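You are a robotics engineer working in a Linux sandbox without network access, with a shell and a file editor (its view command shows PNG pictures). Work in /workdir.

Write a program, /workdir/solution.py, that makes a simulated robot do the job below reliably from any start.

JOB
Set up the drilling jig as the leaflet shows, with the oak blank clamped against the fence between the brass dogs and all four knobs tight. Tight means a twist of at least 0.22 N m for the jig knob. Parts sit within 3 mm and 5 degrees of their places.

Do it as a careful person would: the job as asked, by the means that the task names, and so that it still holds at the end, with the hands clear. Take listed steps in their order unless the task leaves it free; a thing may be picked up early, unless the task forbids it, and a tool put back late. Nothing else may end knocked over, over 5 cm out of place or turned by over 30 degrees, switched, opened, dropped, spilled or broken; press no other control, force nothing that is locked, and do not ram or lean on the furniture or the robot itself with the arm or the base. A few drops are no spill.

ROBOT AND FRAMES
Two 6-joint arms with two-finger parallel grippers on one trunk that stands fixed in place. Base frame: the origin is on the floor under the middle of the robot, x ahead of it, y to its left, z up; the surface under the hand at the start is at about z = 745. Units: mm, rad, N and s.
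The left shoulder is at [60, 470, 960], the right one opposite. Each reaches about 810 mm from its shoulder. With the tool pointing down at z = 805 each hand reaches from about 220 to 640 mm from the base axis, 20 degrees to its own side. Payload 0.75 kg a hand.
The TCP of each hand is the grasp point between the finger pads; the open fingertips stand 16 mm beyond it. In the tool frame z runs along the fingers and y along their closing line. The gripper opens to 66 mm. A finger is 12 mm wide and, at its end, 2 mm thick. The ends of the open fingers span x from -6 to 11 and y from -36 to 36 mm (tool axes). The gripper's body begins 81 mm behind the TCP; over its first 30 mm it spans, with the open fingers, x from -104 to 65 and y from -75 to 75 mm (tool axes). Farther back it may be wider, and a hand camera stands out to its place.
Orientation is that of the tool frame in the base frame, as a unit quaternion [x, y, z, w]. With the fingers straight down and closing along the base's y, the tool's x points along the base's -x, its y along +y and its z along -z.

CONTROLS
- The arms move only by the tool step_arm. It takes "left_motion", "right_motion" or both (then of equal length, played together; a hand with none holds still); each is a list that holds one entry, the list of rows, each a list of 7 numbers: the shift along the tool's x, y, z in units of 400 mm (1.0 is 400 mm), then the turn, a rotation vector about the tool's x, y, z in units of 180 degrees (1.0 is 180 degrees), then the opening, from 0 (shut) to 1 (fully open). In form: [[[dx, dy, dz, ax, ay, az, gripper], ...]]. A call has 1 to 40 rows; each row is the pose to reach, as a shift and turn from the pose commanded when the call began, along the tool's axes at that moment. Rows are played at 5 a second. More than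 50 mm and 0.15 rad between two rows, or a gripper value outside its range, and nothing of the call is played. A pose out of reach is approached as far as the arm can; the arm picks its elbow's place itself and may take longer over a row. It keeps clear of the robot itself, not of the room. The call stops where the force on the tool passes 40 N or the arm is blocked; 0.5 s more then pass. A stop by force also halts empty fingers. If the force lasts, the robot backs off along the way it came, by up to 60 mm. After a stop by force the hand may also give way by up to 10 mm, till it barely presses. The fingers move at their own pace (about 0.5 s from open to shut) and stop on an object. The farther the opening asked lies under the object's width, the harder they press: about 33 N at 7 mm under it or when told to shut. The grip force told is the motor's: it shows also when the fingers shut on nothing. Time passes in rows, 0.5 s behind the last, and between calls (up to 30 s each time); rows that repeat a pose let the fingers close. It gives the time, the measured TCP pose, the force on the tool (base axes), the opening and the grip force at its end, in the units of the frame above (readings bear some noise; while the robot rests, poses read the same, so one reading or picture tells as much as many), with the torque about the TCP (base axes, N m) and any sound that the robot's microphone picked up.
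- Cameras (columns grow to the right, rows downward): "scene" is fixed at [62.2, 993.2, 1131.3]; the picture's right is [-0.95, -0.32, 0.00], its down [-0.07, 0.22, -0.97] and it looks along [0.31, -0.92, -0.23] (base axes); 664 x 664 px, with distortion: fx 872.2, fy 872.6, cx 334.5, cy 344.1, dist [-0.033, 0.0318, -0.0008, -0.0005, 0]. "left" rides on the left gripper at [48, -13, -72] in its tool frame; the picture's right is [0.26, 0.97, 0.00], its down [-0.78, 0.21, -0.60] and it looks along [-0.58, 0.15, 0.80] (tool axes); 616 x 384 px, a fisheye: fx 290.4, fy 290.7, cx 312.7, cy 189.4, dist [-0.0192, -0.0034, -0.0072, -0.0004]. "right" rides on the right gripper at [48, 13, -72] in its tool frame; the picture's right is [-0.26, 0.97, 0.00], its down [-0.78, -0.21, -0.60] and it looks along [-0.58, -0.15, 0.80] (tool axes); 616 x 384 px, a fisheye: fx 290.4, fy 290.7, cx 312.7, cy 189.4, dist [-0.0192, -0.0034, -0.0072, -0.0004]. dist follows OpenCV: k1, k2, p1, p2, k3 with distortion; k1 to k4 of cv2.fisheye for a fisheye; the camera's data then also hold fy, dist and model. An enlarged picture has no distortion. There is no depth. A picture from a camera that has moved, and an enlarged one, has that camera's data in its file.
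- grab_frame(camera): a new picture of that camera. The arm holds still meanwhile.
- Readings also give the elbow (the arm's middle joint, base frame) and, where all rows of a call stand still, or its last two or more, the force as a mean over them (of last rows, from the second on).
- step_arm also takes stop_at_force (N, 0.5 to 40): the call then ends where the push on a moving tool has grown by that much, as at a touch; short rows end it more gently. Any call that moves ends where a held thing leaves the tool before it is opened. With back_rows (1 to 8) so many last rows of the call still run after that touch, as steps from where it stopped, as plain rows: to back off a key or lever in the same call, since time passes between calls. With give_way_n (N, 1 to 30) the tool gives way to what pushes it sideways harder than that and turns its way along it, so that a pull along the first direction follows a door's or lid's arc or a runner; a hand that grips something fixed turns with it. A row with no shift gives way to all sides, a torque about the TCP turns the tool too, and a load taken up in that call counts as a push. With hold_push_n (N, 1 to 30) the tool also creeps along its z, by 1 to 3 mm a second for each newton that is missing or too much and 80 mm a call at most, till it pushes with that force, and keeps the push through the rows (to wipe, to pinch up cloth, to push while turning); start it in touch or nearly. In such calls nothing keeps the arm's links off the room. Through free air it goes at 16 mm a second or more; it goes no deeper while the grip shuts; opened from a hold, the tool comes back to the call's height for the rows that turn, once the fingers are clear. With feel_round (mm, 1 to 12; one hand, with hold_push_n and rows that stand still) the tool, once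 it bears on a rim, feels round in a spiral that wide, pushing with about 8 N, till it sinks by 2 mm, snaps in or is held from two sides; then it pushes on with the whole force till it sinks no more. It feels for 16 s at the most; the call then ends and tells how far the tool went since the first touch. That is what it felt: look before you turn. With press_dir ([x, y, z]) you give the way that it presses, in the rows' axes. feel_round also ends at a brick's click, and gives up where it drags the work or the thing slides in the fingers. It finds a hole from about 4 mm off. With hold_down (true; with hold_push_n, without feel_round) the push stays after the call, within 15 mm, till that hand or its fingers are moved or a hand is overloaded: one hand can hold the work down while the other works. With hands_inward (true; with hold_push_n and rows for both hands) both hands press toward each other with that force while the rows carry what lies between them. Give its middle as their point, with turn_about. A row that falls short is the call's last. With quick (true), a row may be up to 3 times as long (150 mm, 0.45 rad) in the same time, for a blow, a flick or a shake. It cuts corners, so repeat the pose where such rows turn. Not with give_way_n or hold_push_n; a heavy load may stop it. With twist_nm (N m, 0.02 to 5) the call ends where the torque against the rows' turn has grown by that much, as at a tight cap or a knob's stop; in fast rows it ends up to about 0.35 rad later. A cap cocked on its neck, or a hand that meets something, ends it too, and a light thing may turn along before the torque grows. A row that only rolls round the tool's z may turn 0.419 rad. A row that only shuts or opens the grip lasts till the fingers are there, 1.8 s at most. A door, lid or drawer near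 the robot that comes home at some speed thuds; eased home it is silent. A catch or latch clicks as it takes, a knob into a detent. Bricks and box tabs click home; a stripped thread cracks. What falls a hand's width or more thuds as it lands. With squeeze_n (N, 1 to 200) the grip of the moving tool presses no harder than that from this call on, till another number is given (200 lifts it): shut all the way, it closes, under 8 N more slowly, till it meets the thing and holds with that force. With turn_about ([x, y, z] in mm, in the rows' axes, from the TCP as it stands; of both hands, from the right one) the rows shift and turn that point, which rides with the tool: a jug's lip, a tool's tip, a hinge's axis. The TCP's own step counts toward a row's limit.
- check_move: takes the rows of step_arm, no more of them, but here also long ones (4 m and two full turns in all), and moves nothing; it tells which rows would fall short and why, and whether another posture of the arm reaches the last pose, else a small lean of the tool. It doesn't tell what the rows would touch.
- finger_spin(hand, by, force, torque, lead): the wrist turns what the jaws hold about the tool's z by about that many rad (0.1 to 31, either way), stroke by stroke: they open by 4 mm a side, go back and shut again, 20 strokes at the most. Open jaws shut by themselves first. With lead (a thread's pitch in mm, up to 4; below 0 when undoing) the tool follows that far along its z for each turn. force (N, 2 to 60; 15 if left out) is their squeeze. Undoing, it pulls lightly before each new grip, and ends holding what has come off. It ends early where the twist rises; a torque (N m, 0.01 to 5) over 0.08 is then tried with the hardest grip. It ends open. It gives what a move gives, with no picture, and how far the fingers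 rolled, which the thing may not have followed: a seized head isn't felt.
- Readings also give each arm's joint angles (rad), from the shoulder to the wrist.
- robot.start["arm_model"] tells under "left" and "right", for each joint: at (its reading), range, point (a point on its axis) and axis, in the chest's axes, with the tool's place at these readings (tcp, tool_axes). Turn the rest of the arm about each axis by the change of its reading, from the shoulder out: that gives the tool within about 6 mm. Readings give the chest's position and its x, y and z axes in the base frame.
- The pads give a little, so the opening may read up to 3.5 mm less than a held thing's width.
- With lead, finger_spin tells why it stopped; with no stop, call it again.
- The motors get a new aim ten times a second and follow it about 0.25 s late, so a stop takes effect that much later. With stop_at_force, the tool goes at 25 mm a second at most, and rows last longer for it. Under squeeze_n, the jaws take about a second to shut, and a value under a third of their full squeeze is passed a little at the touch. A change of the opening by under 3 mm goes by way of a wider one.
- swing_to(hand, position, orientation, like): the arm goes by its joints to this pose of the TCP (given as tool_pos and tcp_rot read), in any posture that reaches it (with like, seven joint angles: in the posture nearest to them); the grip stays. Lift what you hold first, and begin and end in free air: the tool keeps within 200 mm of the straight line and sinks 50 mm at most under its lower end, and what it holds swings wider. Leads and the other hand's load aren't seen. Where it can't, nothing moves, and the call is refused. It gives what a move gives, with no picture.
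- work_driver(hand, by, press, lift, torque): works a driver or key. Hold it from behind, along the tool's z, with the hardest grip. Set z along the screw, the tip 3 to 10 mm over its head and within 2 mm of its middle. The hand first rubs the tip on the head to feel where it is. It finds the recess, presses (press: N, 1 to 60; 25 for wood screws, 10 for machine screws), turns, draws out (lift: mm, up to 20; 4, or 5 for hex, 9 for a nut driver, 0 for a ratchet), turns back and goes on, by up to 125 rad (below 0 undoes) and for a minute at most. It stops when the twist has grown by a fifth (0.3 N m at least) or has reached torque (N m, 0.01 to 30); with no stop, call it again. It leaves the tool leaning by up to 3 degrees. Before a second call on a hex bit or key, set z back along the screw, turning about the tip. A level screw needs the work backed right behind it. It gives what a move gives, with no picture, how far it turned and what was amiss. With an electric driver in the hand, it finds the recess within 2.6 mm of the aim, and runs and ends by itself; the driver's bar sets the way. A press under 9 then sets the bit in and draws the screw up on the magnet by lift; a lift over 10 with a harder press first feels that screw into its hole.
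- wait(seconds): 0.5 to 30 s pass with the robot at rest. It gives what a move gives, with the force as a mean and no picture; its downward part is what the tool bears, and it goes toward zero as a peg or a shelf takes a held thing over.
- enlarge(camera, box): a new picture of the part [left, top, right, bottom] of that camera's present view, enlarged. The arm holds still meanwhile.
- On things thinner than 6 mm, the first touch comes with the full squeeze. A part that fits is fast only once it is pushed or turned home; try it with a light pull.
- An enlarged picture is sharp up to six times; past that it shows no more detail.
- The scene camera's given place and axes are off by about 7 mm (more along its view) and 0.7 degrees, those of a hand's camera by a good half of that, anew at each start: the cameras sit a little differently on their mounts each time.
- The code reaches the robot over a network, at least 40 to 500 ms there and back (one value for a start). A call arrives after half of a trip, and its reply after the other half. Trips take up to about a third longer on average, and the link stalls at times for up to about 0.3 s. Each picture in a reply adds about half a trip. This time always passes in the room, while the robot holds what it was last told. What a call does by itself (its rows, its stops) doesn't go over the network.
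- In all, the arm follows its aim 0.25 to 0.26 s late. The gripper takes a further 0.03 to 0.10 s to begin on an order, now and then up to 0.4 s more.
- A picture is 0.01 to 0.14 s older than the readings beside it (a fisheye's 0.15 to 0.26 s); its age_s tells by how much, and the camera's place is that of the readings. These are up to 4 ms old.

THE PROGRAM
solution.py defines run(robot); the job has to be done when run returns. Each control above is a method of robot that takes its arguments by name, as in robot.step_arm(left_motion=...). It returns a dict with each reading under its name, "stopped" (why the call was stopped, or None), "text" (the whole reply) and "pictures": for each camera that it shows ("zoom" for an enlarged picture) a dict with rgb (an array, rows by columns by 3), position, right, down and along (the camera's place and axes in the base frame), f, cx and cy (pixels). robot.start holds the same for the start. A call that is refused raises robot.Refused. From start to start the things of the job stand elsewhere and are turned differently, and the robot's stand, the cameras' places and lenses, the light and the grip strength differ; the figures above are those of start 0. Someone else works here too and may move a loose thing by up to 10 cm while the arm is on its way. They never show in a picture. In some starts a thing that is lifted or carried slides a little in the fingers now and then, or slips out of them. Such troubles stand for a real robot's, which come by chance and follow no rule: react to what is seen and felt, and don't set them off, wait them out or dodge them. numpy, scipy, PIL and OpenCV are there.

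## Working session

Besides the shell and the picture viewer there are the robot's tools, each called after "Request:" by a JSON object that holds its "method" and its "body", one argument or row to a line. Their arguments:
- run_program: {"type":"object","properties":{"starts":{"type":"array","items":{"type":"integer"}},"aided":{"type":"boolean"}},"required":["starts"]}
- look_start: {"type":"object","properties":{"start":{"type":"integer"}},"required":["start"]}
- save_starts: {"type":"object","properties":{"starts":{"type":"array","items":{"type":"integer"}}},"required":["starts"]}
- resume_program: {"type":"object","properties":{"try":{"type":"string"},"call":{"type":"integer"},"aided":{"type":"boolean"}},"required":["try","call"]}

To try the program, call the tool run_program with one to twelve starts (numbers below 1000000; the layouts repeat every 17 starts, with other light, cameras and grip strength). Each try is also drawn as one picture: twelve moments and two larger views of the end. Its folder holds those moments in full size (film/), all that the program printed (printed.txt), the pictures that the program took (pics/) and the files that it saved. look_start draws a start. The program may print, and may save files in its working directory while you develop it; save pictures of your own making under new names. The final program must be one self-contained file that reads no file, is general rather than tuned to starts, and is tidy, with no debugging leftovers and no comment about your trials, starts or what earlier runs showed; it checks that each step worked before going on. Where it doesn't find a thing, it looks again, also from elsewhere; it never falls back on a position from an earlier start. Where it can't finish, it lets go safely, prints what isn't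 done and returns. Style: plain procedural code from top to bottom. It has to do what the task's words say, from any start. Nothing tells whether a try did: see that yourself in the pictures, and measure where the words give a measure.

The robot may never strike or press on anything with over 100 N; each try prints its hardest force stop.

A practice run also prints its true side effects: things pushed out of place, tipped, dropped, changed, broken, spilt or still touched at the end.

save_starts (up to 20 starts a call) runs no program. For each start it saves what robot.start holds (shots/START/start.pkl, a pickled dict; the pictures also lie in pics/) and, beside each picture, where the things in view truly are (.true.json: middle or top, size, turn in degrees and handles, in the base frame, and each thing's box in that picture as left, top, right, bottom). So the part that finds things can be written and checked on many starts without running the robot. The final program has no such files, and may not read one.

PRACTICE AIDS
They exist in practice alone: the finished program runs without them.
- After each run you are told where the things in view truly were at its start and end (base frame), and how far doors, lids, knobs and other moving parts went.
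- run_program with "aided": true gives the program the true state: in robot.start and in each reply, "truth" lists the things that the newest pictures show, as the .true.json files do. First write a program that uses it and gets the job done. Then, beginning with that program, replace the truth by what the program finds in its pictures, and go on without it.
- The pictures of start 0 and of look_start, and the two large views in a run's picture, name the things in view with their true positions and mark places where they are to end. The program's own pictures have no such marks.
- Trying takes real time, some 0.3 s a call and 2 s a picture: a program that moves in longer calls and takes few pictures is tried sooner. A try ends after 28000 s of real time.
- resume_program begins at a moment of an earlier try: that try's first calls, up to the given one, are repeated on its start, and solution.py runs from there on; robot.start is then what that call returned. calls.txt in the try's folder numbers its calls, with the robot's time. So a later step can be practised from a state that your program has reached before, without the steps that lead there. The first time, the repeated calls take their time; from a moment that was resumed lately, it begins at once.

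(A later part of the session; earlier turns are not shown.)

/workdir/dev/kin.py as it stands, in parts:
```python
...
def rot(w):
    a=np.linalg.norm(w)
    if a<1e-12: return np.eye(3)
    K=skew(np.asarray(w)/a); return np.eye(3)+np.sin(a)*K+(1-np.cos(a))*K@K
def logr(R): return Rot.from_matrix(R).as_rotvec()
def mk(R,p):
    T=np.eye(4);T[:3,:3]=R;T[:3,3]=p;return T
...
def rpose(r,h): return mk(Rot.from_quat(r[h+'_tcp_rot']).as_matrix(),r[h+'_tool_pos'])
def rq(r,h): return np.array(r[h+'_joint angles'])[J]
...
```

```bash
cd /workdir; cat dev/vis.py; cat dev/t2.py; cat dev/t4.py; cat solution.py
```

```text
import numpy as np, cv2
from kin import *
def campose(pic):
    return mk(ortho(np.array([pic['right'],pic['down'],pic['along']]).T),pic['position'])
def proj(pic,C,P):
    Q=(np.asarray(P,float)-C[:3,3])@C[:3,:3]
    m=pic.get('model')
    if m=='fisheye':
        r=np.hypot(Q[...,0],Q[...,1])+1e-9; t=np.arctan2(r,Q[...,2]); k=pic['dist']; t2=np.minimum(t*t,2.0)
        s=t*(1+t2*(k[0]+t2*(k[1]+t2*(k[2]+t2*k[3]))))/r
        x,y=Q[...,0]*s,Q[...,1]*s
    else:
        z=np.maximum(Q[...,2],1e-3); x,y=Q[...,0]/z,Q[...,1]/z
        if m=='radial':
            k=pic['dist']; r2=np.minimum(x*x+y*y,1); s=1+r2*(k[0]+r2*(k[1]+r2*k[4]))
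            x,y=x*s+2*k[2]*x*y+k[3]*(r2+2*x*x),y*s+k[2]*(r2+2*y*y)+2*k[3]*x*y
    return np.stack([x*pic['f']+pic['cx'],y*pic.get('fy',pic['f'])+pic['cy']],-1)
def rays(pic,C,uv):
    uv=np.asarray(uv,float)
    x=(uv[...,0]-pic['cx'])/pic['f']; y=(uv[...,1]-pic['cy'])/pic.get('fy',pic['f'])
    m=pic.get('model')
    if m=='fisheye':
        rd=np.hypot(x,y)+1e-9; t=rd.copy(); k=pic['dist']
        for _ in range(8):
            t2=np.minimum(t*t,2.0); t=rd/(1+t2*(k[0]+t2*(k[1]+t2*(k[2]+t2*k[3]))))
        d=np.stack([x/rd*np.sin(t),y/rd*np.sin(t),np.cos(t)],-1)
    else:
        if m=='radial':
            k=pic['dist']; x0,y0=x,y
            for _ in range(5):
                r2=x*x+y*y; s=1+r2*(k[0]+r2*(k[1]+r2*k[4]))
                x,y=(x0-2*k[2]*x*y-k[3]*(r2+2*x*x))/s,(y0-k[2]*(r2+2*y*y)-2*k[3]*x*y)/s
        d=np.stack([x,y,np.ones_like(x)],-1); d/=np.linalg.norm(d,axis=-1,keepdims=True)
    return d@C[:3,:3].T
def onplane(pic,C,uv,z):
    d=rays(pic,C,uv); return C[:3,3]+d*((z-C[2,3])/d[...,2])[...,None]
def topview(pic,C,z,x0,x1,y0,y1,res=1.):
    X,Y=np.meshgrid(np.arange(x1,x0,-res),np.arange(y1,y0,-res),indexing='ij')
    uv=proj(pic,C,np.stack([X,Y,np.full_like(X,z)],-1)).astype(np.float32)
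    return cv2.remap(pic['rgb'],uv[...,0],uv[...,1],cv2.INTER_LINEAR)

def seg(a,b,out,faces,step=4.,kind=0):
    a,b=np.array(a,float),np.array(b,float); L=np.linalg.norm(b-a); n=max(2,int(L/step))
    t=(np.arange(n)+.5)/n
    P=a+t[:,None]*(b-a)
    return np.hstack([P,np.tile(np.r_[(b-a)/L,faces[0],faces[1],kind],(n,1))])
def ring(c,r,up,n=24,hole=False,kind=0):
    a=np.arange(n)*2*np.pi/n; R=np.c_[np.cos(a),np.sin(a),0*a]; D=np.c_[-np.sin(a),np.cos(a),0*a]
    U=np.tile([0,0,up],(n,1))
    return np.hstack([np.array(c)+r*R,D,U,U if hole else R,np.full((n,1),kind)])
def boxedges(c,h,step=4.,kind=0,bottom=True):
    E=[];I=np.eye(3);c=np.array(c,float)
    for k in range(3):
        i,j=(k+1)%3,(k+2)%3
        for si in(-1,1):
            for sj in(-1,1):
                m=c+si*h[i]*I[i]+sj*h[j]*I[j]
                if not bottom and m[2]<c[2]-1e-6: continue
                E.append(seg(m-h[k]*I[k],m+h[k]*I[k],None,(si*I[i],sj*I[j]),step,kind))
    return np.vstack(E)
def sides(c,r,z0,z1,eye,step=3.,kind=0):
    v=eye[:2]-np.array(c[:2]); d=np.linalg.norm(v)
    if d<=r+.5: return np.zeros((0,13))
    a0=np.arctan2(v[1],v[0]); E=[]
    for s in(-1,1):
        a=a0+s*np.arccos(r/d); p=np.array(c[:2])+r*np.array([np.cos(a),np.sin(a)]); f=np.r_[v/d,0]
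        E.append(seg([*p,z0],[*p,z1],None,(f,f),step,kind))
    return np.vstack(E)
def facing(E,eye):
    V=eye-E[:,:3]; V/=np.linalg.norm(V,axis=1)[:,None]
    return np.maximum((V*E[:,6:9]).sum(1),(V*E[:,9:12]).sum(1))>0.05
def fingermask(rgb,grow=4):
    g=cv2.GaussianBlur(rgb,(0,0),1).max(2)
    m=(g<62).astype(np.uint8)
    m=cv2.morphologyEx(m,cv2.MORPH_OPEN,np.ones((3,3),np.uint8))
    n,l=cv2.connectedComponents(m)
    ids=set(l[-1])|set(l[:,0])|set(l[:,-1]); ids.discard(0)
    m=np.isin(l,list(ids)).astype(np.uint8)
    return cv2.dilate(m,np.ones((2*grow+1,2*grow+1),np.uint8))>0
def measure(img,uv,n,r,mask=None,thr=6):
    s=np.arange(-r-1.5,r+1.51,0.5); t=np.c_[-n[:,1],n[:,0]]
    prof=0
    for o in(-1,0,1):
        X=(uv[:,None]+o*t[:,None]+s[None,:,None]*n[:,None]).astype(np.float32)
        prof=prof+cv2.remap(img,X[...,0],X[...,1],cv2.INTER_LINEAR,borderMode=cv2.BORDER_REPLICATE)/3
    g=np.linalg.norm(prof[:,4:]-prof[:,:-4],axis=2)/2; s=s[2:-2]
    peak=(g[:,1:-1]>=g[:,:-2])&(g[:,1:-1]>g[:,2:])
    sc=np.where(peak,np.minimum(g[:,1:-1],40)*np.exp(-.5*(s[1:-1]/(r*.7))**2),0)
    if mask is not None:
        X=np.round(uv[:,None]+s[None,1:-1,None]*n[:,None]).astype(int)
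        sc[mask[np.clip(X[...,1],0,mask.shape[0]-1),np.clip(X[...,0],0,mask.shape[1]-1)]]=0
    k=sc.argmax(1)+1; i=np.arange(len(k)); a,b,c=g[i,k-1],g[i,k],g[i,k+1]
    off=s[k]+0.25*(a-c)/np.minimum(a-2*b+c,-1e-6)
    return off,(sc.max(1)>0)&(b>thr),b
def observe(pic,C,P,D,r,mask):
    uv=proj(pic,C,P); t=proj(pic,C,P+.3*D)-uv; L=np.linalg.norm(t,axis=1)+1e-9; n=np.c_[-t[:,1],t[:,0]]/L[:,None]
    H,W=pic['rgb'].shape[:2]
    ok=(uv[:,0]>3)&(uv[:,0]<W-4)&(uv[:,1]>3)&(uv[:,1]<H-4)&((P-C[:3,3])@C[:3,2]>5)
    ui=np.clip(np.round(uv).astype(int),0,[W-1,H-1])
    if mask is not None: ok&=~mask[ui[:,1],ui[:,0]]
    if 'img' not in pic: pic['img']=pic['rgb'].astype(np.float32)
    off,good,g=measure(pic['img'],uv,n,r,mask)
    return uv,n,off,ok&good,ok
def delta(d): return mk(rot(d[3:6]),d[:3])
def draw(pic,C,P,scale=2,col=(0,255,0),im=None):
    if im is None: im=cv2.resize(pic['rgb'],None,fx=scale,fy=scale,interpolation=cv2.INTER_CUBIC)
    for u,v in (proj(pic,C,P)+.5)*scale-.5:
        if abs(u)<5000 and abs(v)<5000: cv2.circle(im,(int(round(u)),int(round(v))),1 if scale>2 else 0,col,-1)
    return im
import pickle,sys
from vis import *
from PIL import Image
G=dict(top=30.,dx=30.,dy=90.2,dr=9.9,hx=-70.,hy=55.,hr=8.45,px=29.,ph=25.6,cx=-22.,cy=55.,fx=70.,fy=120.,sr=4.,L=150.,W=100.)
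def plate(G,eye):
    z=G['top'];Z=np.array([0,0,1.]);E=[]
    def rect(cx,hx,hy,step,kind):
        c=[(cx-hx,-hy),(cx+hx,-hy),(cx+hx,hy),(cx-hx,hy)]
        n=[int(2*round(hx/5)*5/step),int(2*round(hy/5)*5/step)]
        for i in range(4):
            a,b=np.array([*c[i],z]),np.array([*c[(i+1)%4],z])
            E.append(seg(a,b,None,(Z,Z),np.linalg.norm(b-a)/(n[i%2]+.5),kind))
    rect(0,G['W'],G['L'],6,0); rect(G['px'],G['ph'],G['ph'],3,1)
    for s in(-1,1):
        E.append(ring([G['dx'],s*G['dy'],z],G['dr'],1,hole=True,kind=2)); E.append(ring([G['hx'],s*G['hy'],z],G['hr'],1,hole=True,kind=2))
        E.append(sides([G['cx'],s*G['cy']],G['sr'],33,63,eye,kind=3)); E.append(sides([G['fx'],s*G['fy']],G['sr'],33,63,eye,kind=3))
    return np.vstack(E)
def fitcam(pic,C,Tp,mask,radii):
    for r in radii:
        eye=(inv(Tp)@C)[:3,3]; E=plate(G,eye); P=E[:,:3]@Tp[:3,:3].T+Tp[:3,3]; D=E[:,3:6]@Tp[:3,:3].T
        uv,n,off,ok,vis=observe(pic,C,P,D,r,mask)
        Jm=np.stack([((proj(pic,C@delta(np.eye(6)[k]*(.1 if k<3 else .001)),P)-uv)*n).sum(1)/(.1 if k<3 else .001) for k in range(6)],1)
        d=np.zeros(6)
        for it in range(6):
            w=ok/(1+((off-Jm@d)/(r/4))**2)**2
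            d=np.linalg.solve(Jm.T@(Jm*w[:,None])+np.diag([.01]*3+[100]*3),Jm.T@(w*off))
        C=C@delta(d)
    res=off-Jm@d
    return C,(ok&(abs(res)<.7)).sum()/max(1,vis.sum()),np.median(abs(res[ok])),P
def coarse(pic,C,Tp,mask):
    g=cv2.GaussianBlur(pic['rgb'].astype(np.float32),(0,0),1.5)
    f=np.clip((g[...,0]-110)/50,0,1)*(g[...,2]>.55*g[...,0])*(g[...,0]>g[...,1]*.99)
    f=np.where(mask,.5,f).astype(np.float32)-.5
    pts=[];w=[]
    for s in(-1,1):
        for c in([30,s*90],[-70,s*55]):
            for a in np.arange(8)*np.pi/4:
                pts+=[[c[0]+4*np.cos(a),c[1]+4*np.sin(a)],[c[0]+16*np.cos(a),c[1]+16*np.sin(a)]];w+=[-1.5,1]
        for t in np.linspace(-1,1,9):
            pts+=[[s*94,t*140],[s*108,t*140],[t*90,s*144],[t*90,s*158]];w+=[1,-1,1,-1]
    P=np.c_[pts,np.full(len(pts),30.)]@Tp[:3,:3].T+Tp[:3,3];w=np.array(w)
    best=[]
    for rz in np.radians(np.arange(-6,6.1,2)):
      for rx in np.radians(np.arange(-9,9.1,1)):
        for ry in np.radians(np.arange(-9,9.1,1)):
            C2=C@delta(np.array([0,0,0,rx,ry,rz])); uv=proj(pic,C2,P).astype(np.float32)
            best.append((float(cv2.remap(f,uv[None,:,0],uv[None,:,1],cv2.INTER_LINEAR)[0]@w),rx,ry,rz))
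    b=max(best); return C@delta(np.array([0,0,0,*b[1:]]))
if __name__=='__main__':
  for st in (0,5,13):
    s,log=pickle.load(open(f'../runs/004_start{st}/log.pkl','rb'))
    pl=[t for t in s['truth'] if 'plate' in t['name']][0]
    Tp=mk(rot([0,0,np.radians(pl['yaw']+90)]),[*pl['centre'][:2],756])
    out=[];ims=[]
    for e in log:
        if 'pic' not in e: continue
        pic=e['pic'];C0=campose(pic);mask=fingermask(pic['rgb'])
        C=coarse(pic,C0,Tp,mask)
        C,fr,med,P=fitcam(pic,C,Tp,mask,[14,12,10,8,6,4,3,2,2])
        pic.pop('img')
        Tt=rpose(e['r'],e['h']); Tr=C@inv(C0)@Tt
        print(st,e['h'],np.round(Tt[:3,3]),'%.2f %.2f'%(fr,med),'dTCP',np.round(Tr[:3,3]-Tt[:3,3],1),'rot',np.round(np.degrees(logr(C[:3,:3]@C0[:3,:3].T)),2),'intool',np.round(np.degrees(logr(Tt[:3,:3].T@Tr[:3,:3])),2))
        e['C']=C;e['fr']=fr;e['Tp']=Tp;out.append(e);ims.append(draw(pic,C,P))
    pickle.dump((s,out),open(f'fit{st}.pkl','wb'))
    if st==0: Image.fromarray(np.vstack([np.hstack([ims[0],ims[3]]),np.hstack([ims[21],ims[27]])])).save('../v/a.png')
import pickle,sys
from vis import *
from scipy.optimize import least_squares
np.set_printoptions(suppress=True,linewidth=200,precision=2)
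def grav(m,q):
    T,Jc,A,P=fk(m,q,True)
    pts=[(P[1]+P[2])/2,(P[2]+P[4])/2,(P[4]+T[:3,3])/2]; ms=[0.8,0.8,0.9]; first=[2,4,5]
    return np.array([sum(mm*9.81e-3*np.cross(p-P[j],[0,0,-1])@A[j] for p,mm,f in zip(pts,ms,first) if j<f+(f==5)) for j in range(6)])
for st in (0,5,13):
    s,log=pickle.load(open(f'fit{st}.pkl','rb'))
    for h in('right','left'):
        m=model(s,h);L=[e for e in log if e['h']==h]
        Xs=[inv(rpose(e['r'],h))@campose(e['pic']) for e in L]; X=mk(ortho(np.mean([x[:3,:3] for x in Xs],0)),np.mean([x[:3,3] for x in Xs],0))
        Q=np.array([ik(m,campose(e['pic'])@inv(X),rq(e['r'],h)) for e in L])
        prev=np.vstack([rq(s,h),Q[:-1]]); sg=np.sign(Q-prev); GV=[grav(m,q) for q in Q]
        if st==0: print(X[:3,3], GV[0])
        for name,on in [('off',()),('base',(2,)),('grav',(3,)),('len',(4,)),('gain',(5,)),('bl',(6,)),('b+g',(2,3)),('all',(2,3,4,5,6))]:
            sig=np.array([[.05]*6,[4]*3+[.007]*3,[5]*3+[.01]*3,[.01]*6,[3]*6,[.02]*6,[.01]*6]); sig[[k for k in range(2,7) if k not in on]]=0
            def res(y):
                x=y.reshape(7,6)*sig; o=[]
                m2=dict(m); pt=m['pt'].copy(); u=pt[2]-pt[1];v=pt[4]-pt[2]; du=u/np.linalg.norm(u)*x[4,0];dv=v/np.linalg.norm(v)*x[4,1]
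                pt[2:]+=du;pt[3:]+=dv;m2['pt']=pt;m2['T0']=mk(np.eye(3),du+dv)@m['T0']
                B=mk(np.eye(3),pt[1])@delta(x[2])@mk(np.eye(3),-pt[1])
                for e,q,g,gv in zip(L,Q,sg,GV):
                    C=B@fk(m2,q+x[0]+x[6]*g+x[3]*gv+x[5]*(q-Q.mean(0)))@X@delta(x[1]); o.append(np.r_[(e['C'][:3,3]-C[:3,3]),np.degrees(logr(e['C'][:3,:3]@C[:3,:3].T))*5])
                return np.r_[np.ravel(o),y*.3]
            if h=='left' and name not in('off','base','grav'): continue
            r=least_squares(res,np.zeros(42))
            R=r.fun[:-42].reshape(-1,6); x=r.x.reshape(7,6)*sig
            print(st,h,name,'rms',np.sqrt((R**2).mean(0)),'off',np.degrees(x[0]),'cam',x[1,:3],*[ (x[k]*[1,1,1,57,57,57] if k==2 else x[k] if k==4 else x[k]*57) for k in on])
import sys; sys.path.insert(0,'/workdir/dev')
import numpy as np, pickle, time, os
from ctl import *
from vis import *
def run(robot):
    s=robot.start; sc=s['pictures']['scene']; C=campose(sc); out={}
    def zoom(name,p,w=110):
        u,v=proj(sc,C,np.array(p,float)); u=np.clip(u,w/2,664-w/2); v=np.clip(v,w/2,664-w/2)
        out[name]=robot.enlarge(camera='scene',box=[int(u-w/2),int(v-w/2),int(u+w/2),int(v+w/2)])['pictures']['zoom']
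    zoom('knob',[325,120,770]); zoom('post',[530,110,780]); zoom('stud',[500,-80,810]); zoom('washer',[350,40,770])
    A=Arm(robot,'left'); B=Arm(robot,'right')
    B.goq(ik(B.m,tool([400,-480,900],0,0),B.qc))
    for yaw,g in((-70,1),(-160,1),(-160,0),(-160,.3)):
        A.goq(ik(A.m,tool([330,300,880],yaw,0),A.qc),g); A.play([A.qc]*3)
        zoom(f'f{yaw}_{g}',[330,300,920],150)
        out[f'h{yaw}_{g}']=robot.grab_frame(camera='left')['pictures']['left']; out[f'r{yaw}_{g}']=A.r
    A.goq(ik(A.m,tool([330,75,835],0,0),A.qc),1)
    out['top1']=robot.enlarge(camera='left',box=[170,0,470,300])['pictures']['zoom']
    A.goq(ik(A.m,tool([460,130,840],-10,5),A.qc),1)
    out['top2']=robot.enlarge(camera='left',box=[170,0,470,300])['pictures']['zoom']
    B.goq(ik(B.m,tool([400,-480,830],70,0),B.qc))
    out['top3']=robot.enlarge(camera='right',box=[170,0,470,300])['pictures']['zoom']
    pickle.dump(out,open('log.pkl','wb'))
```

View /workdir/start0/pics/000_scene.png

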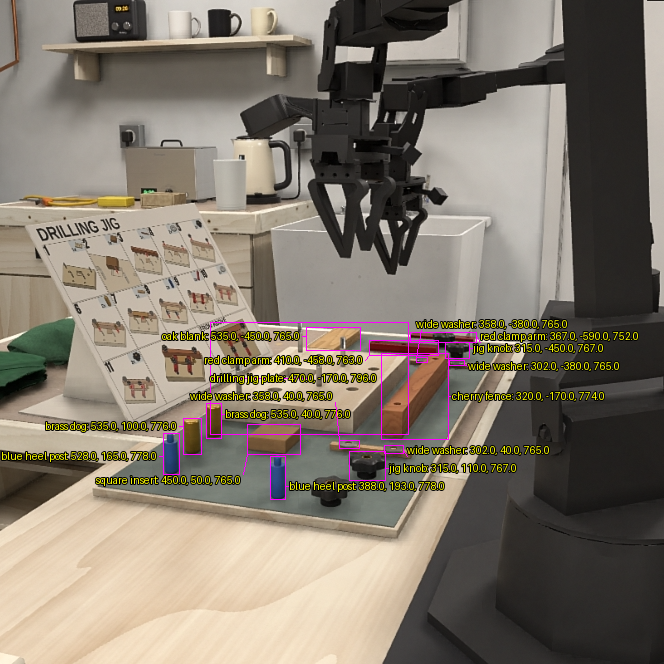

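```bash
cd /workdir; ls v pics shots/0 shots/0/pics runs/004_start0 | head -80; python -c "
import pickle,json,glob
for st in range(17):
    seen={}
    for f in glob.glob(f'shots/{st}/pics/*.true.json'):
        d=json.load(open(f))
        L=d if isinstance(d,list) else d.get('things',d)
        for t in L:
            seen[(t['name'],tuple(t['centre']))]=t
    pl=[t for t in seen.values() if 'plate' in t['name']][0]
    print(st,'plate',pl['centre'][:2],pl['yaw'],'|',' '.join('%s(%d,%d,%d;%s%s)'%(t['name'].split()[-1],*t['centre'],t.get('yaw'),'/%d'%t['tilt'] if t.get('tilt') else '') for t in sorted(seen.values(),key=lambda t:t['name']) if 'plate' not in t['name'] and 'washer' not in t['name']))
"
```

```text
pics:

runs/004_start0:
calls.txt
film
film.png
log.pkl
pics
printed.txt
solution.py

shots/0:
pics
start.pkl

shots/0/pics:
000_left.json
000_left.png
000_left.true.json
000_right.json
000_right.png
000_right.true.json
000_scene.json
000_scene.png
000_scene.true.json

v:
a.png
b.png
m0.png
m1.png
m2.png
0 plate [470.0, -170.0] -90.0 | post(388,193,778;73.0) post(528,165,778;71.0) dog(535,40,776;-90.0) dog(535,100,776;-90.0) fence(320,-170,774;-90.0) knob(315,110,767;-90.0) knob(315,-450,767;-90.0) blank(535,-450,765;-90.0) arm(410,-458,763;90.0) arm(367,-590,752;-90.0) insert(450,50,765;-90.0)
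1 plate [520.0, -220.0] -90.0 | post(571,168,778;-19.0) post(606,121,778;-33.0) dog(600,-26,776;-128.0) dog(581,37,776;-123.0) fence(370,-220,774;-90.0) knob(376,59,767;-86.0) knob(365,-500,767;-90.0) blank(600,-509,765;-72.0) arm(510,-480,763;0.0) arm(454,-480,763;0.0) insert(500,0,765;-90.0)
2 plate [470.0, -120.0] -90.0 | post(575,135,778;145.0) post(353,303,767;-13.0) dog(535,73,776;150.0) dog(515,161,776;-80.0) fence(320,-120,774;-90.0) knob(315,160,767;-90.0) knob(307,-382,767;-39.0) blank(535,-400,765;-90.0) arm(460,-380,763;0.0) arm(404,-380,763;0.0) insert(463,84,765;-178.0)
3 plate [470.0, -170.0] -90.0 | post(528,168,778;-110.0) post(226,6,753;-85.0/90) dog(535,40,776;-90.0) dog(535,100,776;-90.0) fence(320,-170,774;-90.0) knob(315,110,767;-90.0) knob(315,-450,767;-90.0) blank(535,-450,765;-90.0) arm(385,-593,759;64.0/11) arm(636,-443,758;103.0/6) insert(437,27,765;-88.0)
4 plate [520.0, -70.0] -90.0 | post(429,264,778;-99.0) post(287,40,767;-150.0) dog(585,140,776;-90.0) dog(585,200,776;-90.0) fence(370,-70,774;-90.0) knob(365,210,767;-90.0) knob(365,-350,767;-90.0) blank(585,-350,765;-90.0) arm(660,-403,757;9.0/31) arm(412,-494,752;-81.0) insert(484,150,765;22.0)
5 plate [470.0, -70.0] -90.0 | post(384,328,778;-39.0) post(585,183,778;73.0) dog(535,140,776;-90.0) dog(535,200,776;-90.0) fence(320,-70,774;-90.0) knob(299,205,767;-40.0) knob(315,-350,767;-90.0) blank(535,-350,765;-90.0) arm(460,-330,763;0.0) arm(392,-411,763;179.0) insert(448,133,765;-84.0)
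6 plate [520.0, -170.0] -90.0 | post(480,171,778;140.0) post(586,200,778;114.0) dog(602,53,776;-179.0) dog(585,100,776;-90.0) fence(370,-170,774;-90.0) knob(365,110,767;-90.0) knob(365,-450,767;-90.0) blank(585,-450,765;-90.0) arm(501,-589,760;-124.0/10) arm(483,-474,763;-42.0) insert(529,34,765;75.0)
7 plate [470.0, -170.0] -90.0 | post(502,67,778;132.0) post(501,168,778;-124.0) dog(545,45,776;134.0) dog(535,100,776;-90.0) fence(322,-184,774;83.0) knob(315,110,767;-90.0) knob(315,-450,767;-90.0) blank(535,-450,765;-90.0) arm(438,-429,763;-26.0) arm(369,-587,757;2.0/90) insert(450,50,765;-90.0)
8 plate [520.0, -220.0] -90.0 | post(477,70,778;-33.0) post(630,66,778;75.0) dog(585,-10,776;-90.0) dog(579,68,776;58.0) fence(370,-220,774;-90.0) knob(365,60,767;-90.0) knob(365,-500,767;-90.0) blank(585,-500,765;-90.0) arm(479,-448,763;12.0) arm(412,-638,759;74.0/14) insert(305,-79,765;12.0)
9 plate [470.0, -170.0] -90.0 | post(277,-11,778;-139.0) post(482,2,778;-18.0) dog(535,40,776;-90.0) dog(535,100,776;-90.0) fence(320,-170,774;-90.0) knob(333,120,767;160.0) knob(344,-435,767;102.0) blank(535,-450,765;-90.0) arm(454,-548,763;-179.0) arm(404,-430,763;0.0) insert(481,61,765;-110.0)
10 plate [520.0, -170.0] -90.0 | post(309,-110,778;-130.0) post(547,12,778;166.0) dog(585,40,776;-90.0) dog(585,100,776;-90.0) fence(370,-170,774;-90.0) knob(349,104,767;48.0) knob(345,-455,767;-97.0) blank(576,-466,765;174.0) arm(485,-538,763;81.0) arm(573,-360,763;94.0) insert(500,50,765;-90.0)
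11 plate [520.0, -320.0] -90.0 | post(628,-107,778;-107.0) post(453,43,778;95.0) dog(585,-110,776;-90.0) dog(585,-50,776;-90.0) fence(370,-320,774;-90.0) knob(365,-40,767;-90.0) knob(365,-600,767;-90.0) blank(585,-600,765;-90.0) arm(508,-661,763;-176.0) arm(447,-719,763;2.0) insert(309,-270,765;-113.0)
12 plate [470.0, -170.0] -90.0 | post(241,178,767;-178.0) post(439,186,778;-67.0) dog(535,40,776;-90.0) dog(535,100,776;-90.0) fence(320,-170,774;-90.0) knob(315,110,767;-90.0) knob(315,-450,767;-90.0) blank(535,-450,765;-90.0) arm(460,-430,763;0.0) arm(404,-430,763;0.0) insert(411,34,765;-6.0)
13 plate [453.0, -41.0] -88.0 | post(267,268,778;-17.0) post(552,308,778;14.0) dog(554,153,776;42.0) dog(535,200,776;-90.0) fence(320,-70,774;-90.0) knob(315,210,767;-90.0) knob(315,-350,767;-90.0) blank(535,-350,765;-90.0) arm(460,-330,763;0.0) arm(404,-330,763;0.0) insert(450,150,765;-90.0)
14 plate [520.0, -220.0] -90.0 | post(428,44,778;-79.0) post(286,-70,767;40.0) dog(585,-10,776;-90.0) dog(601,49,776;-95.0) fence(370,-220,774;-90.0) knob(365,60,767;-90.0) knob(365,-500,767;-90.0) blank(585,-500,765;-90.0) arm(484,-628,762;12.0/9) arm(384,-648,752;-106.0) insert(520,6,765;-10.0)
15 plate [520.0, -120.0] -90.0 | post(276,103,753;-89.0/90) post(531,243,778;147.0) dog(585,90,776;-90.0) dog(585,150,776;-90.0) fence(370,-120,774;-90.0) knob(365,160,767;-90.0) knob(365,-400,767;-90.0) blank(585,-400,765;-90.0) arm(638,-450,763;-179.0) arm(494,-477,763;-20.0) insert(306,24,765;-75.0)
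16 plate [520.0, -70.0] -90.0 | post(528,119,778;-45.0) post(563,263,778;-138.0) dog(585,140,776;-90.0) dog(585,200,776;-90.0) fence(370,-70,774;-90.0) knob(365,210,767;-90.0) knob(373,-357,767;-36.0) blank(568,-334,765;53.0) arm(315,-325,763;180.0) arm(454,-330,763;0.0) insert(307,27,765;-166.0)
```

```bash
cd /workdir/dev; python -c "
import pickle,numpy as np
from PIL import Image
s,log=pickle.load(open('fit0.pkl','rb'))
ims=[log[i]['pic']['rgb'] for i in (0,3,9,21)]
o=pickle.load(open('../runs/007_start0/log.pkl','rb'))
ims+= [o['h-70_1']['rgb'],o['h-160_0.3']['rgb']]
Image.fromarray(np.vstack([np.hstack(ims[i:i+2]) for i in (0,2,4)])).save('../v/a.png')
Image.fromarray(np.hstack([o[k]['rgb'] for k in ('top1','top2','top3')])).save('../v/b.png')
"
```

```text
(no output)
```

View /workdir/v/a.png

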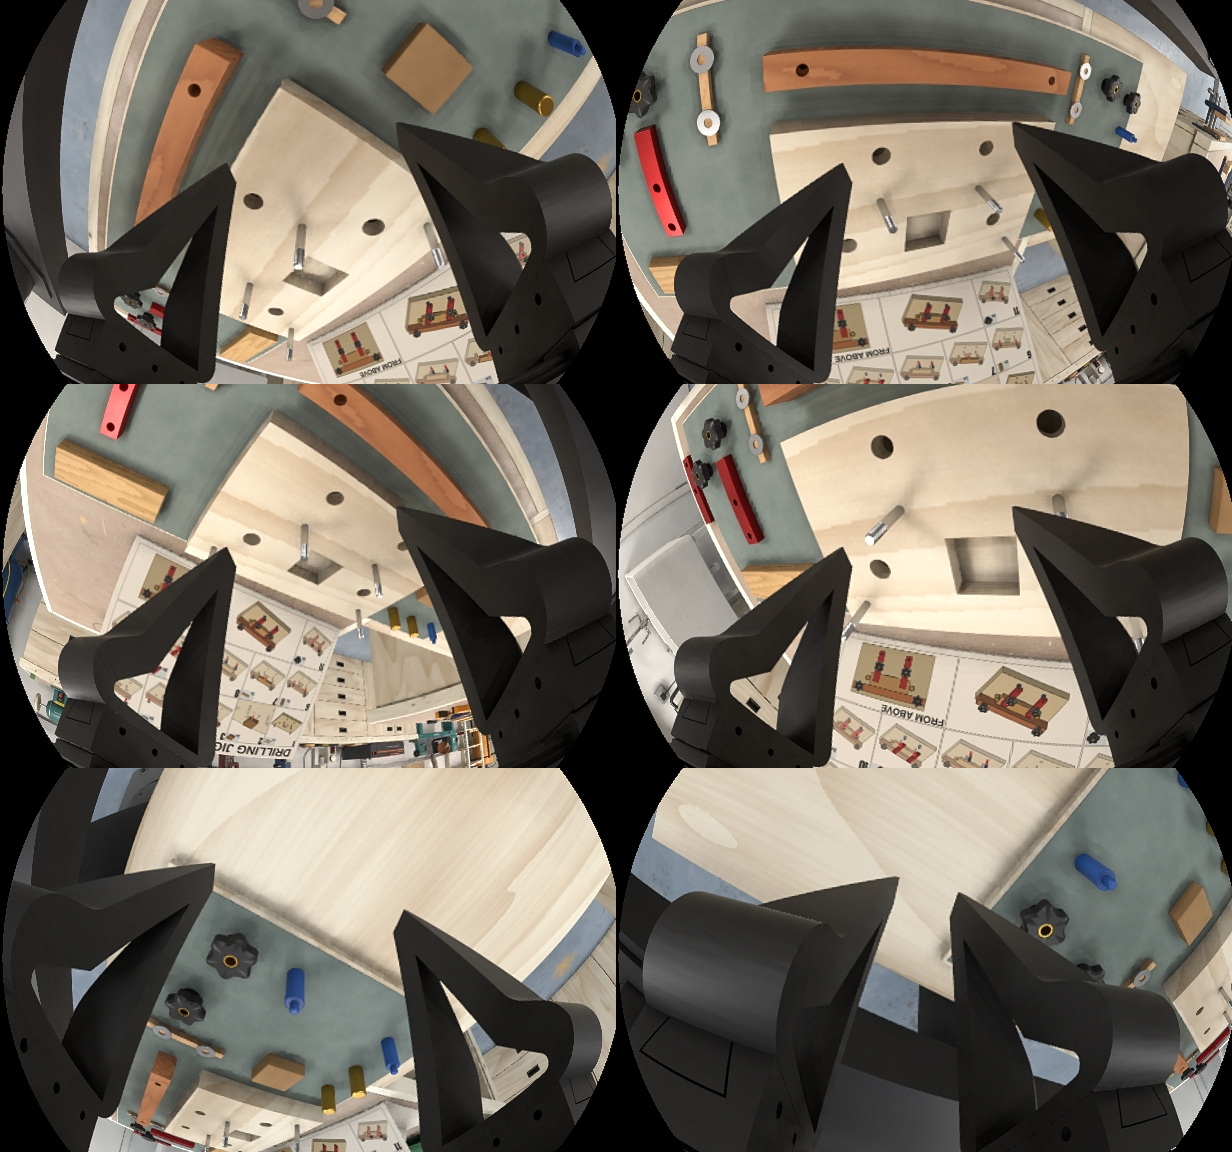

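View /workdir/v/b.png

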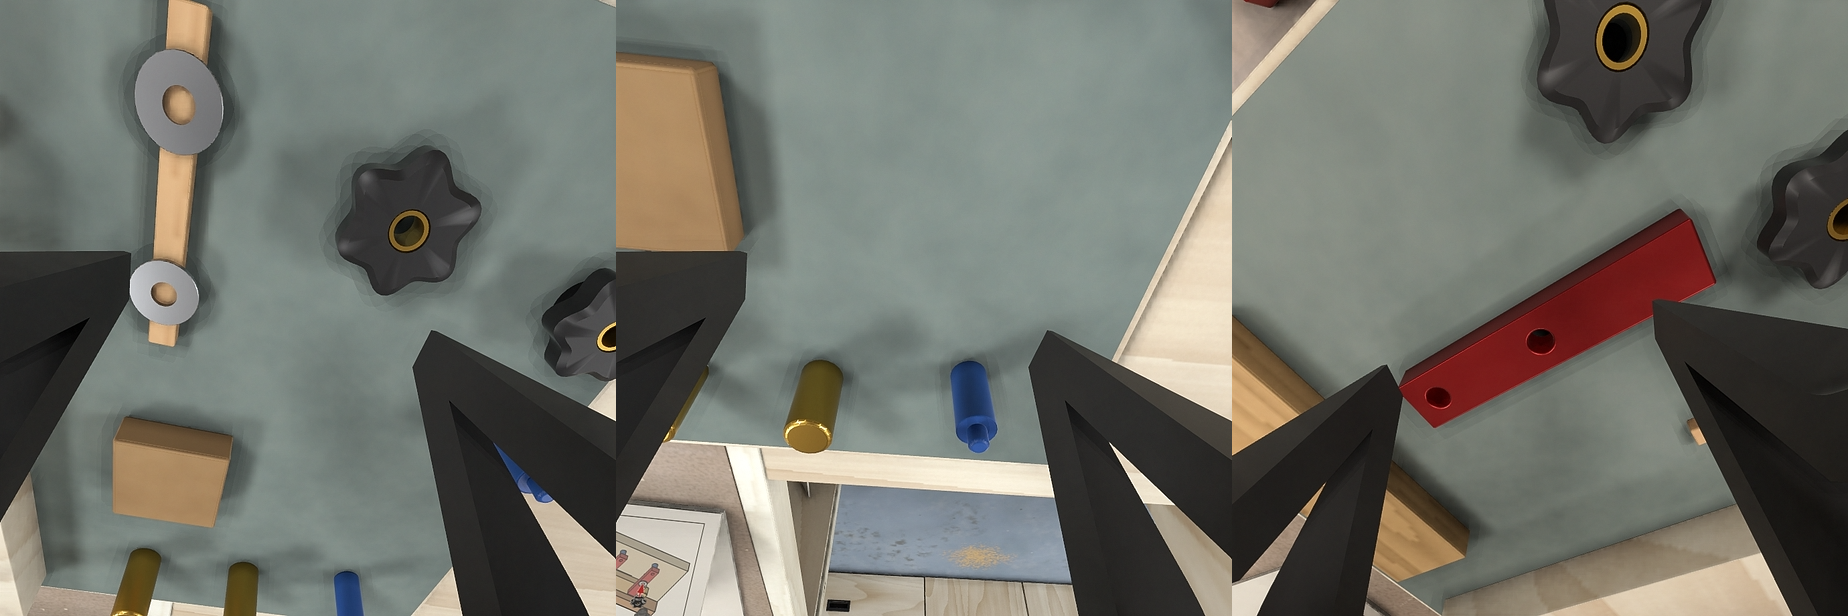

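```bash
cd /workdir/dev; cat > t7.py <<'E'
import pickle,numpy as np
from vis import *
from scipy.optimize import least_squares
np.set_printoptions(suppress=True,linewidth=200,precision=4)
s,log=pickle.load(open('fit0.pkl','rb'))
p=log[0]['pic']; print({k:v for k,v in p.items() if k!='rgb'}); print({k:v for k,v in log[0]['r'].items() if k not in('text','pictures','truth')})
for st in (0,1,7,11):
    s0=pickle.load(open(f'../shots/{st}/start.pkl','rb')); print(s0['chest position'],s0['arm_model']['right']['point'][:2],s0['right_tool_pos'],s0['left_tool_pos'],s0['arm_model']['right']['at'],s0['right_joint angles'])
print(s['arm_model']['right']); print(s['arm_model']['left']['range'])
rz=lambda a:rot([0,0,a]); ry=lambda a:rot([0,a,0])
SG={'right':np.ones(6),'left':np.array([-1,1,1,-1,1,-1.])}
def ch(x,h,q):
    R1=rz(q[0]);f=R1@ry(q[1]+q[2]);R=f@rz(q[3])@ry(q[4])@rz(q[5])
    return mk(R,np.array([x[0],x[1]*(1 if h=='left' else -1),x[2]])+x[3]*(R1@ry(q[1]+x[4]))[:,2]+x[5]*f[:,2]+R@x[6:9])
D=[]
for st in (0,5,13):
    s,log=pickle.load(open(f'fit{st}.pkl','rb')); D+=[(e['h'],rq(e['r'],e['h'])*SG[e['h']],rpose(e['r'],e['h'])) for e in log]
f=lambda x:np.ravel([ch(x,h,q)[:3,3]-T[:3,3] for h,q,T in D])
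x0=np.array([60,470,960,305.85,.196,300,0,0,199.7]); r=least_squares(f,x0,x_scale=[1,1,1,1,.003,1,1,1,1]); print(r.x,f(x0).std(),r.fun.std())
print(np.mean([logr(ch(r.x,h,q)[:3,:3].T@T[:3,:3]) for h,q,T in D],0))
E
python t7.py
```

```text
{'position': array([376.4,  24.8, 969.3]), 'right': array([ 0.8341,  0.5456, -0.0809]), 'down': array([ 0.4934, -0.6722,  0.552 ]), 'along': array([ 0.2469, -0.5004, -0.8299]), 'f': 290.4, 'cx': 312.7, 'cy': 189.4, 'fy': 290.7, 'dist': array([-0.0192, -0.0034, -0.0072, -0.0004]), 'model': 'fisheye', 'age_s': 0.217}
{'stopped': None, 'time_s': 4.0, 'left_tool_pos': [301.8, 348.4, 999.4], 'left_tcp_rot': [-0.001, 1.0, -0.004, -0.003], 'left_ft_force': [2.1, -1.7, 1.1], 'left_torque': [0.03, 0.04, 0.03], 'left_gripper_width': 66.0, 'left_finger_force': 0.1, 'left_joint angles': [0.459, -0.267, 0.0, 2.059, 0.01, 1.351, 0.457], 'left_elbow': [39.5, 480.7, 1266.4], 'right_tool_pos': [396.6, -16.3, 893.6], 'right_tcp_rot': [0.358, 0.932, -0.018, -0.044], 'right_ft_force': [-6.6, -8.5, -1.2], 'right_torque': [0.01, -0.07, 0.05], 'right_gripper_width': 66.1, 'right_finger_force': 0.1, 'right_joint angles': [0.906, 0.935, 0.0, 0.627, 0.075, 1.641, 1.642], 'right_elbow': [230.7, -251.8, 1090.2], "right joints allow a turn about the tool's z of": [1.396, -4.712], 'chest position': [0.2, 0.0, 959.9], 'chest axes': [[1.0, 0.0, 0.0], [0.0, 1.0, 0.0], [0.0, 0.0, 1.0]]}
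[0.2, 0.0, 959.9] [[60.0, -470.0, -48.1], [60.0, -470.0, 0.0]] [337.2, -99.7, 973.7] [315.7, 159.4, 1025.9] [0.92729, 0.39218, 0.0, 1.31598, 0.00157, 1.45526, 0.92171] [0.927, 0.393, 0.0, 1.316, 0.002, 1.456, 0.922]
[0.2, -0.1, 960.1] [[60.0, -470.0, -48.0], [60.0, -470.0, 0.0]] [314.8, -161.6, 1046.5] [276.3, 85.3, 1061.9] [0.88017, 0.15167, 0.0, 1.42367, 0.00087, 1.58738, 0.87563] [0.88, 0.152, 0.0, 1.424, 0.0, 1.588, 0.876]
[-0.2, 0.0, 960.1] [[60.0, -470.0, -48.1], [60.0, -470.0, 0.0]] [265.3, -114.5, 1064.3] [325.3, 138.0, 997.3] [1.04702, 0.19129, 0.0, 1.31004, 0.00105, 1.6619, 1.04039] [1.047, 0.192, 0.0, 1.311, 0.002, 1.662, 1.04]
[-0.1, 0.1, 959.8] [[60.0, -470.0, -48.0], [60.0, -470.0, 0.0]] [346.3, -233.3, 1013.2] [347.3, 61.7, 972.2] [0.6901, 0.06318, 0.0, 1.65073, 0.00105, 1.4467, 0.68609] [0.689, 0.063, 0.0, 1.651, 0.002, 1.447, 0.686]
{'at': [0.92729, 0.39218, 0.0, 1.31598, 0.00157, 1.45526, 0.92171], 'range': [[-3.05433, 3.05433], [-1.81514, 1.22173], [0.0, 0.0], [0.03491, 3.10669], [-3.05433, 3.05433], [-1.8326, 2.19911], [-3.05433, 3.05433]], 'point': [[60.0, -470.0, -48.1], [60.0, -470.0, 0.0], [60.0, -470.0, 0.0], [161.8, -334.2, 254.5], [280.7, -175.7, 227.1], [340.1, -96.5, 213.4], [338.6, -98.2, 108.6]], 'axis': [[0.0, 0.0, 1.0], [-0.8, 0.6, 0.0], [0.0, 0.0, 0.0], [-0.8, 0.6, 0.0], [0.5943, 0.7925, -0.137], [-0.7999, 0.6001, 0.0015], [-0.0144, -0.0167, -0.9998]], 'slides': [False, False, False, False, False, False, False], 'tcp': [337.3, -99.8, 13.7], 'tool_axes': [[-0.9999, -0.0044, 0.0136], [-0.0047, 0.9999, -0.0166], [-0.0136, -0.0167, -0.9998]]}
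[[-3.05433, 3.05433], [-1.81514, 1.22173], [0.0, 0.0], [0.03491, 3.10669], [-3.05433, 3.05433], [-1.8326, 2.19911], [-3.05433, 3.05433]]
[ 60.0449 470.0262 959.8882 305.8616   0.1957 300.101    0.0302   0.0416 199.704 ] 0.2885247761224333 0.28317826022047443
[-0.     -0.0007  0.0001]
```

```bash
cd /workdir; ls dev; cd dev; cat > t8.py <<'E'
import pickle,numpy as np,cv2
from vis import *
from PIL import Image
ims=[]
for st in range(17):
    s=pickle.load(open(f'../shots/{st}/start.pkl','rb'))
    ims.append(cv2.resize(s['pictures']['right']['rgb'],None,fx=.6,fy=.6,interpolation=cv2.INTER_AREA))
ims+=[ims[0]*0]*3
Image.fromarray(np.vstack([np.hstack(ims[i:i+4]) for i in range(0,20,4)])).save('../v/a.png')
E
python t8.py
```

```text
__pycache__
ctl.py
fit0.pkl
fit13.pkl
fit5.pkl
kin.py
t1.py
t2.py
t3.py
t4.py
t5.py
t6.py
t7.py
vis.py
```

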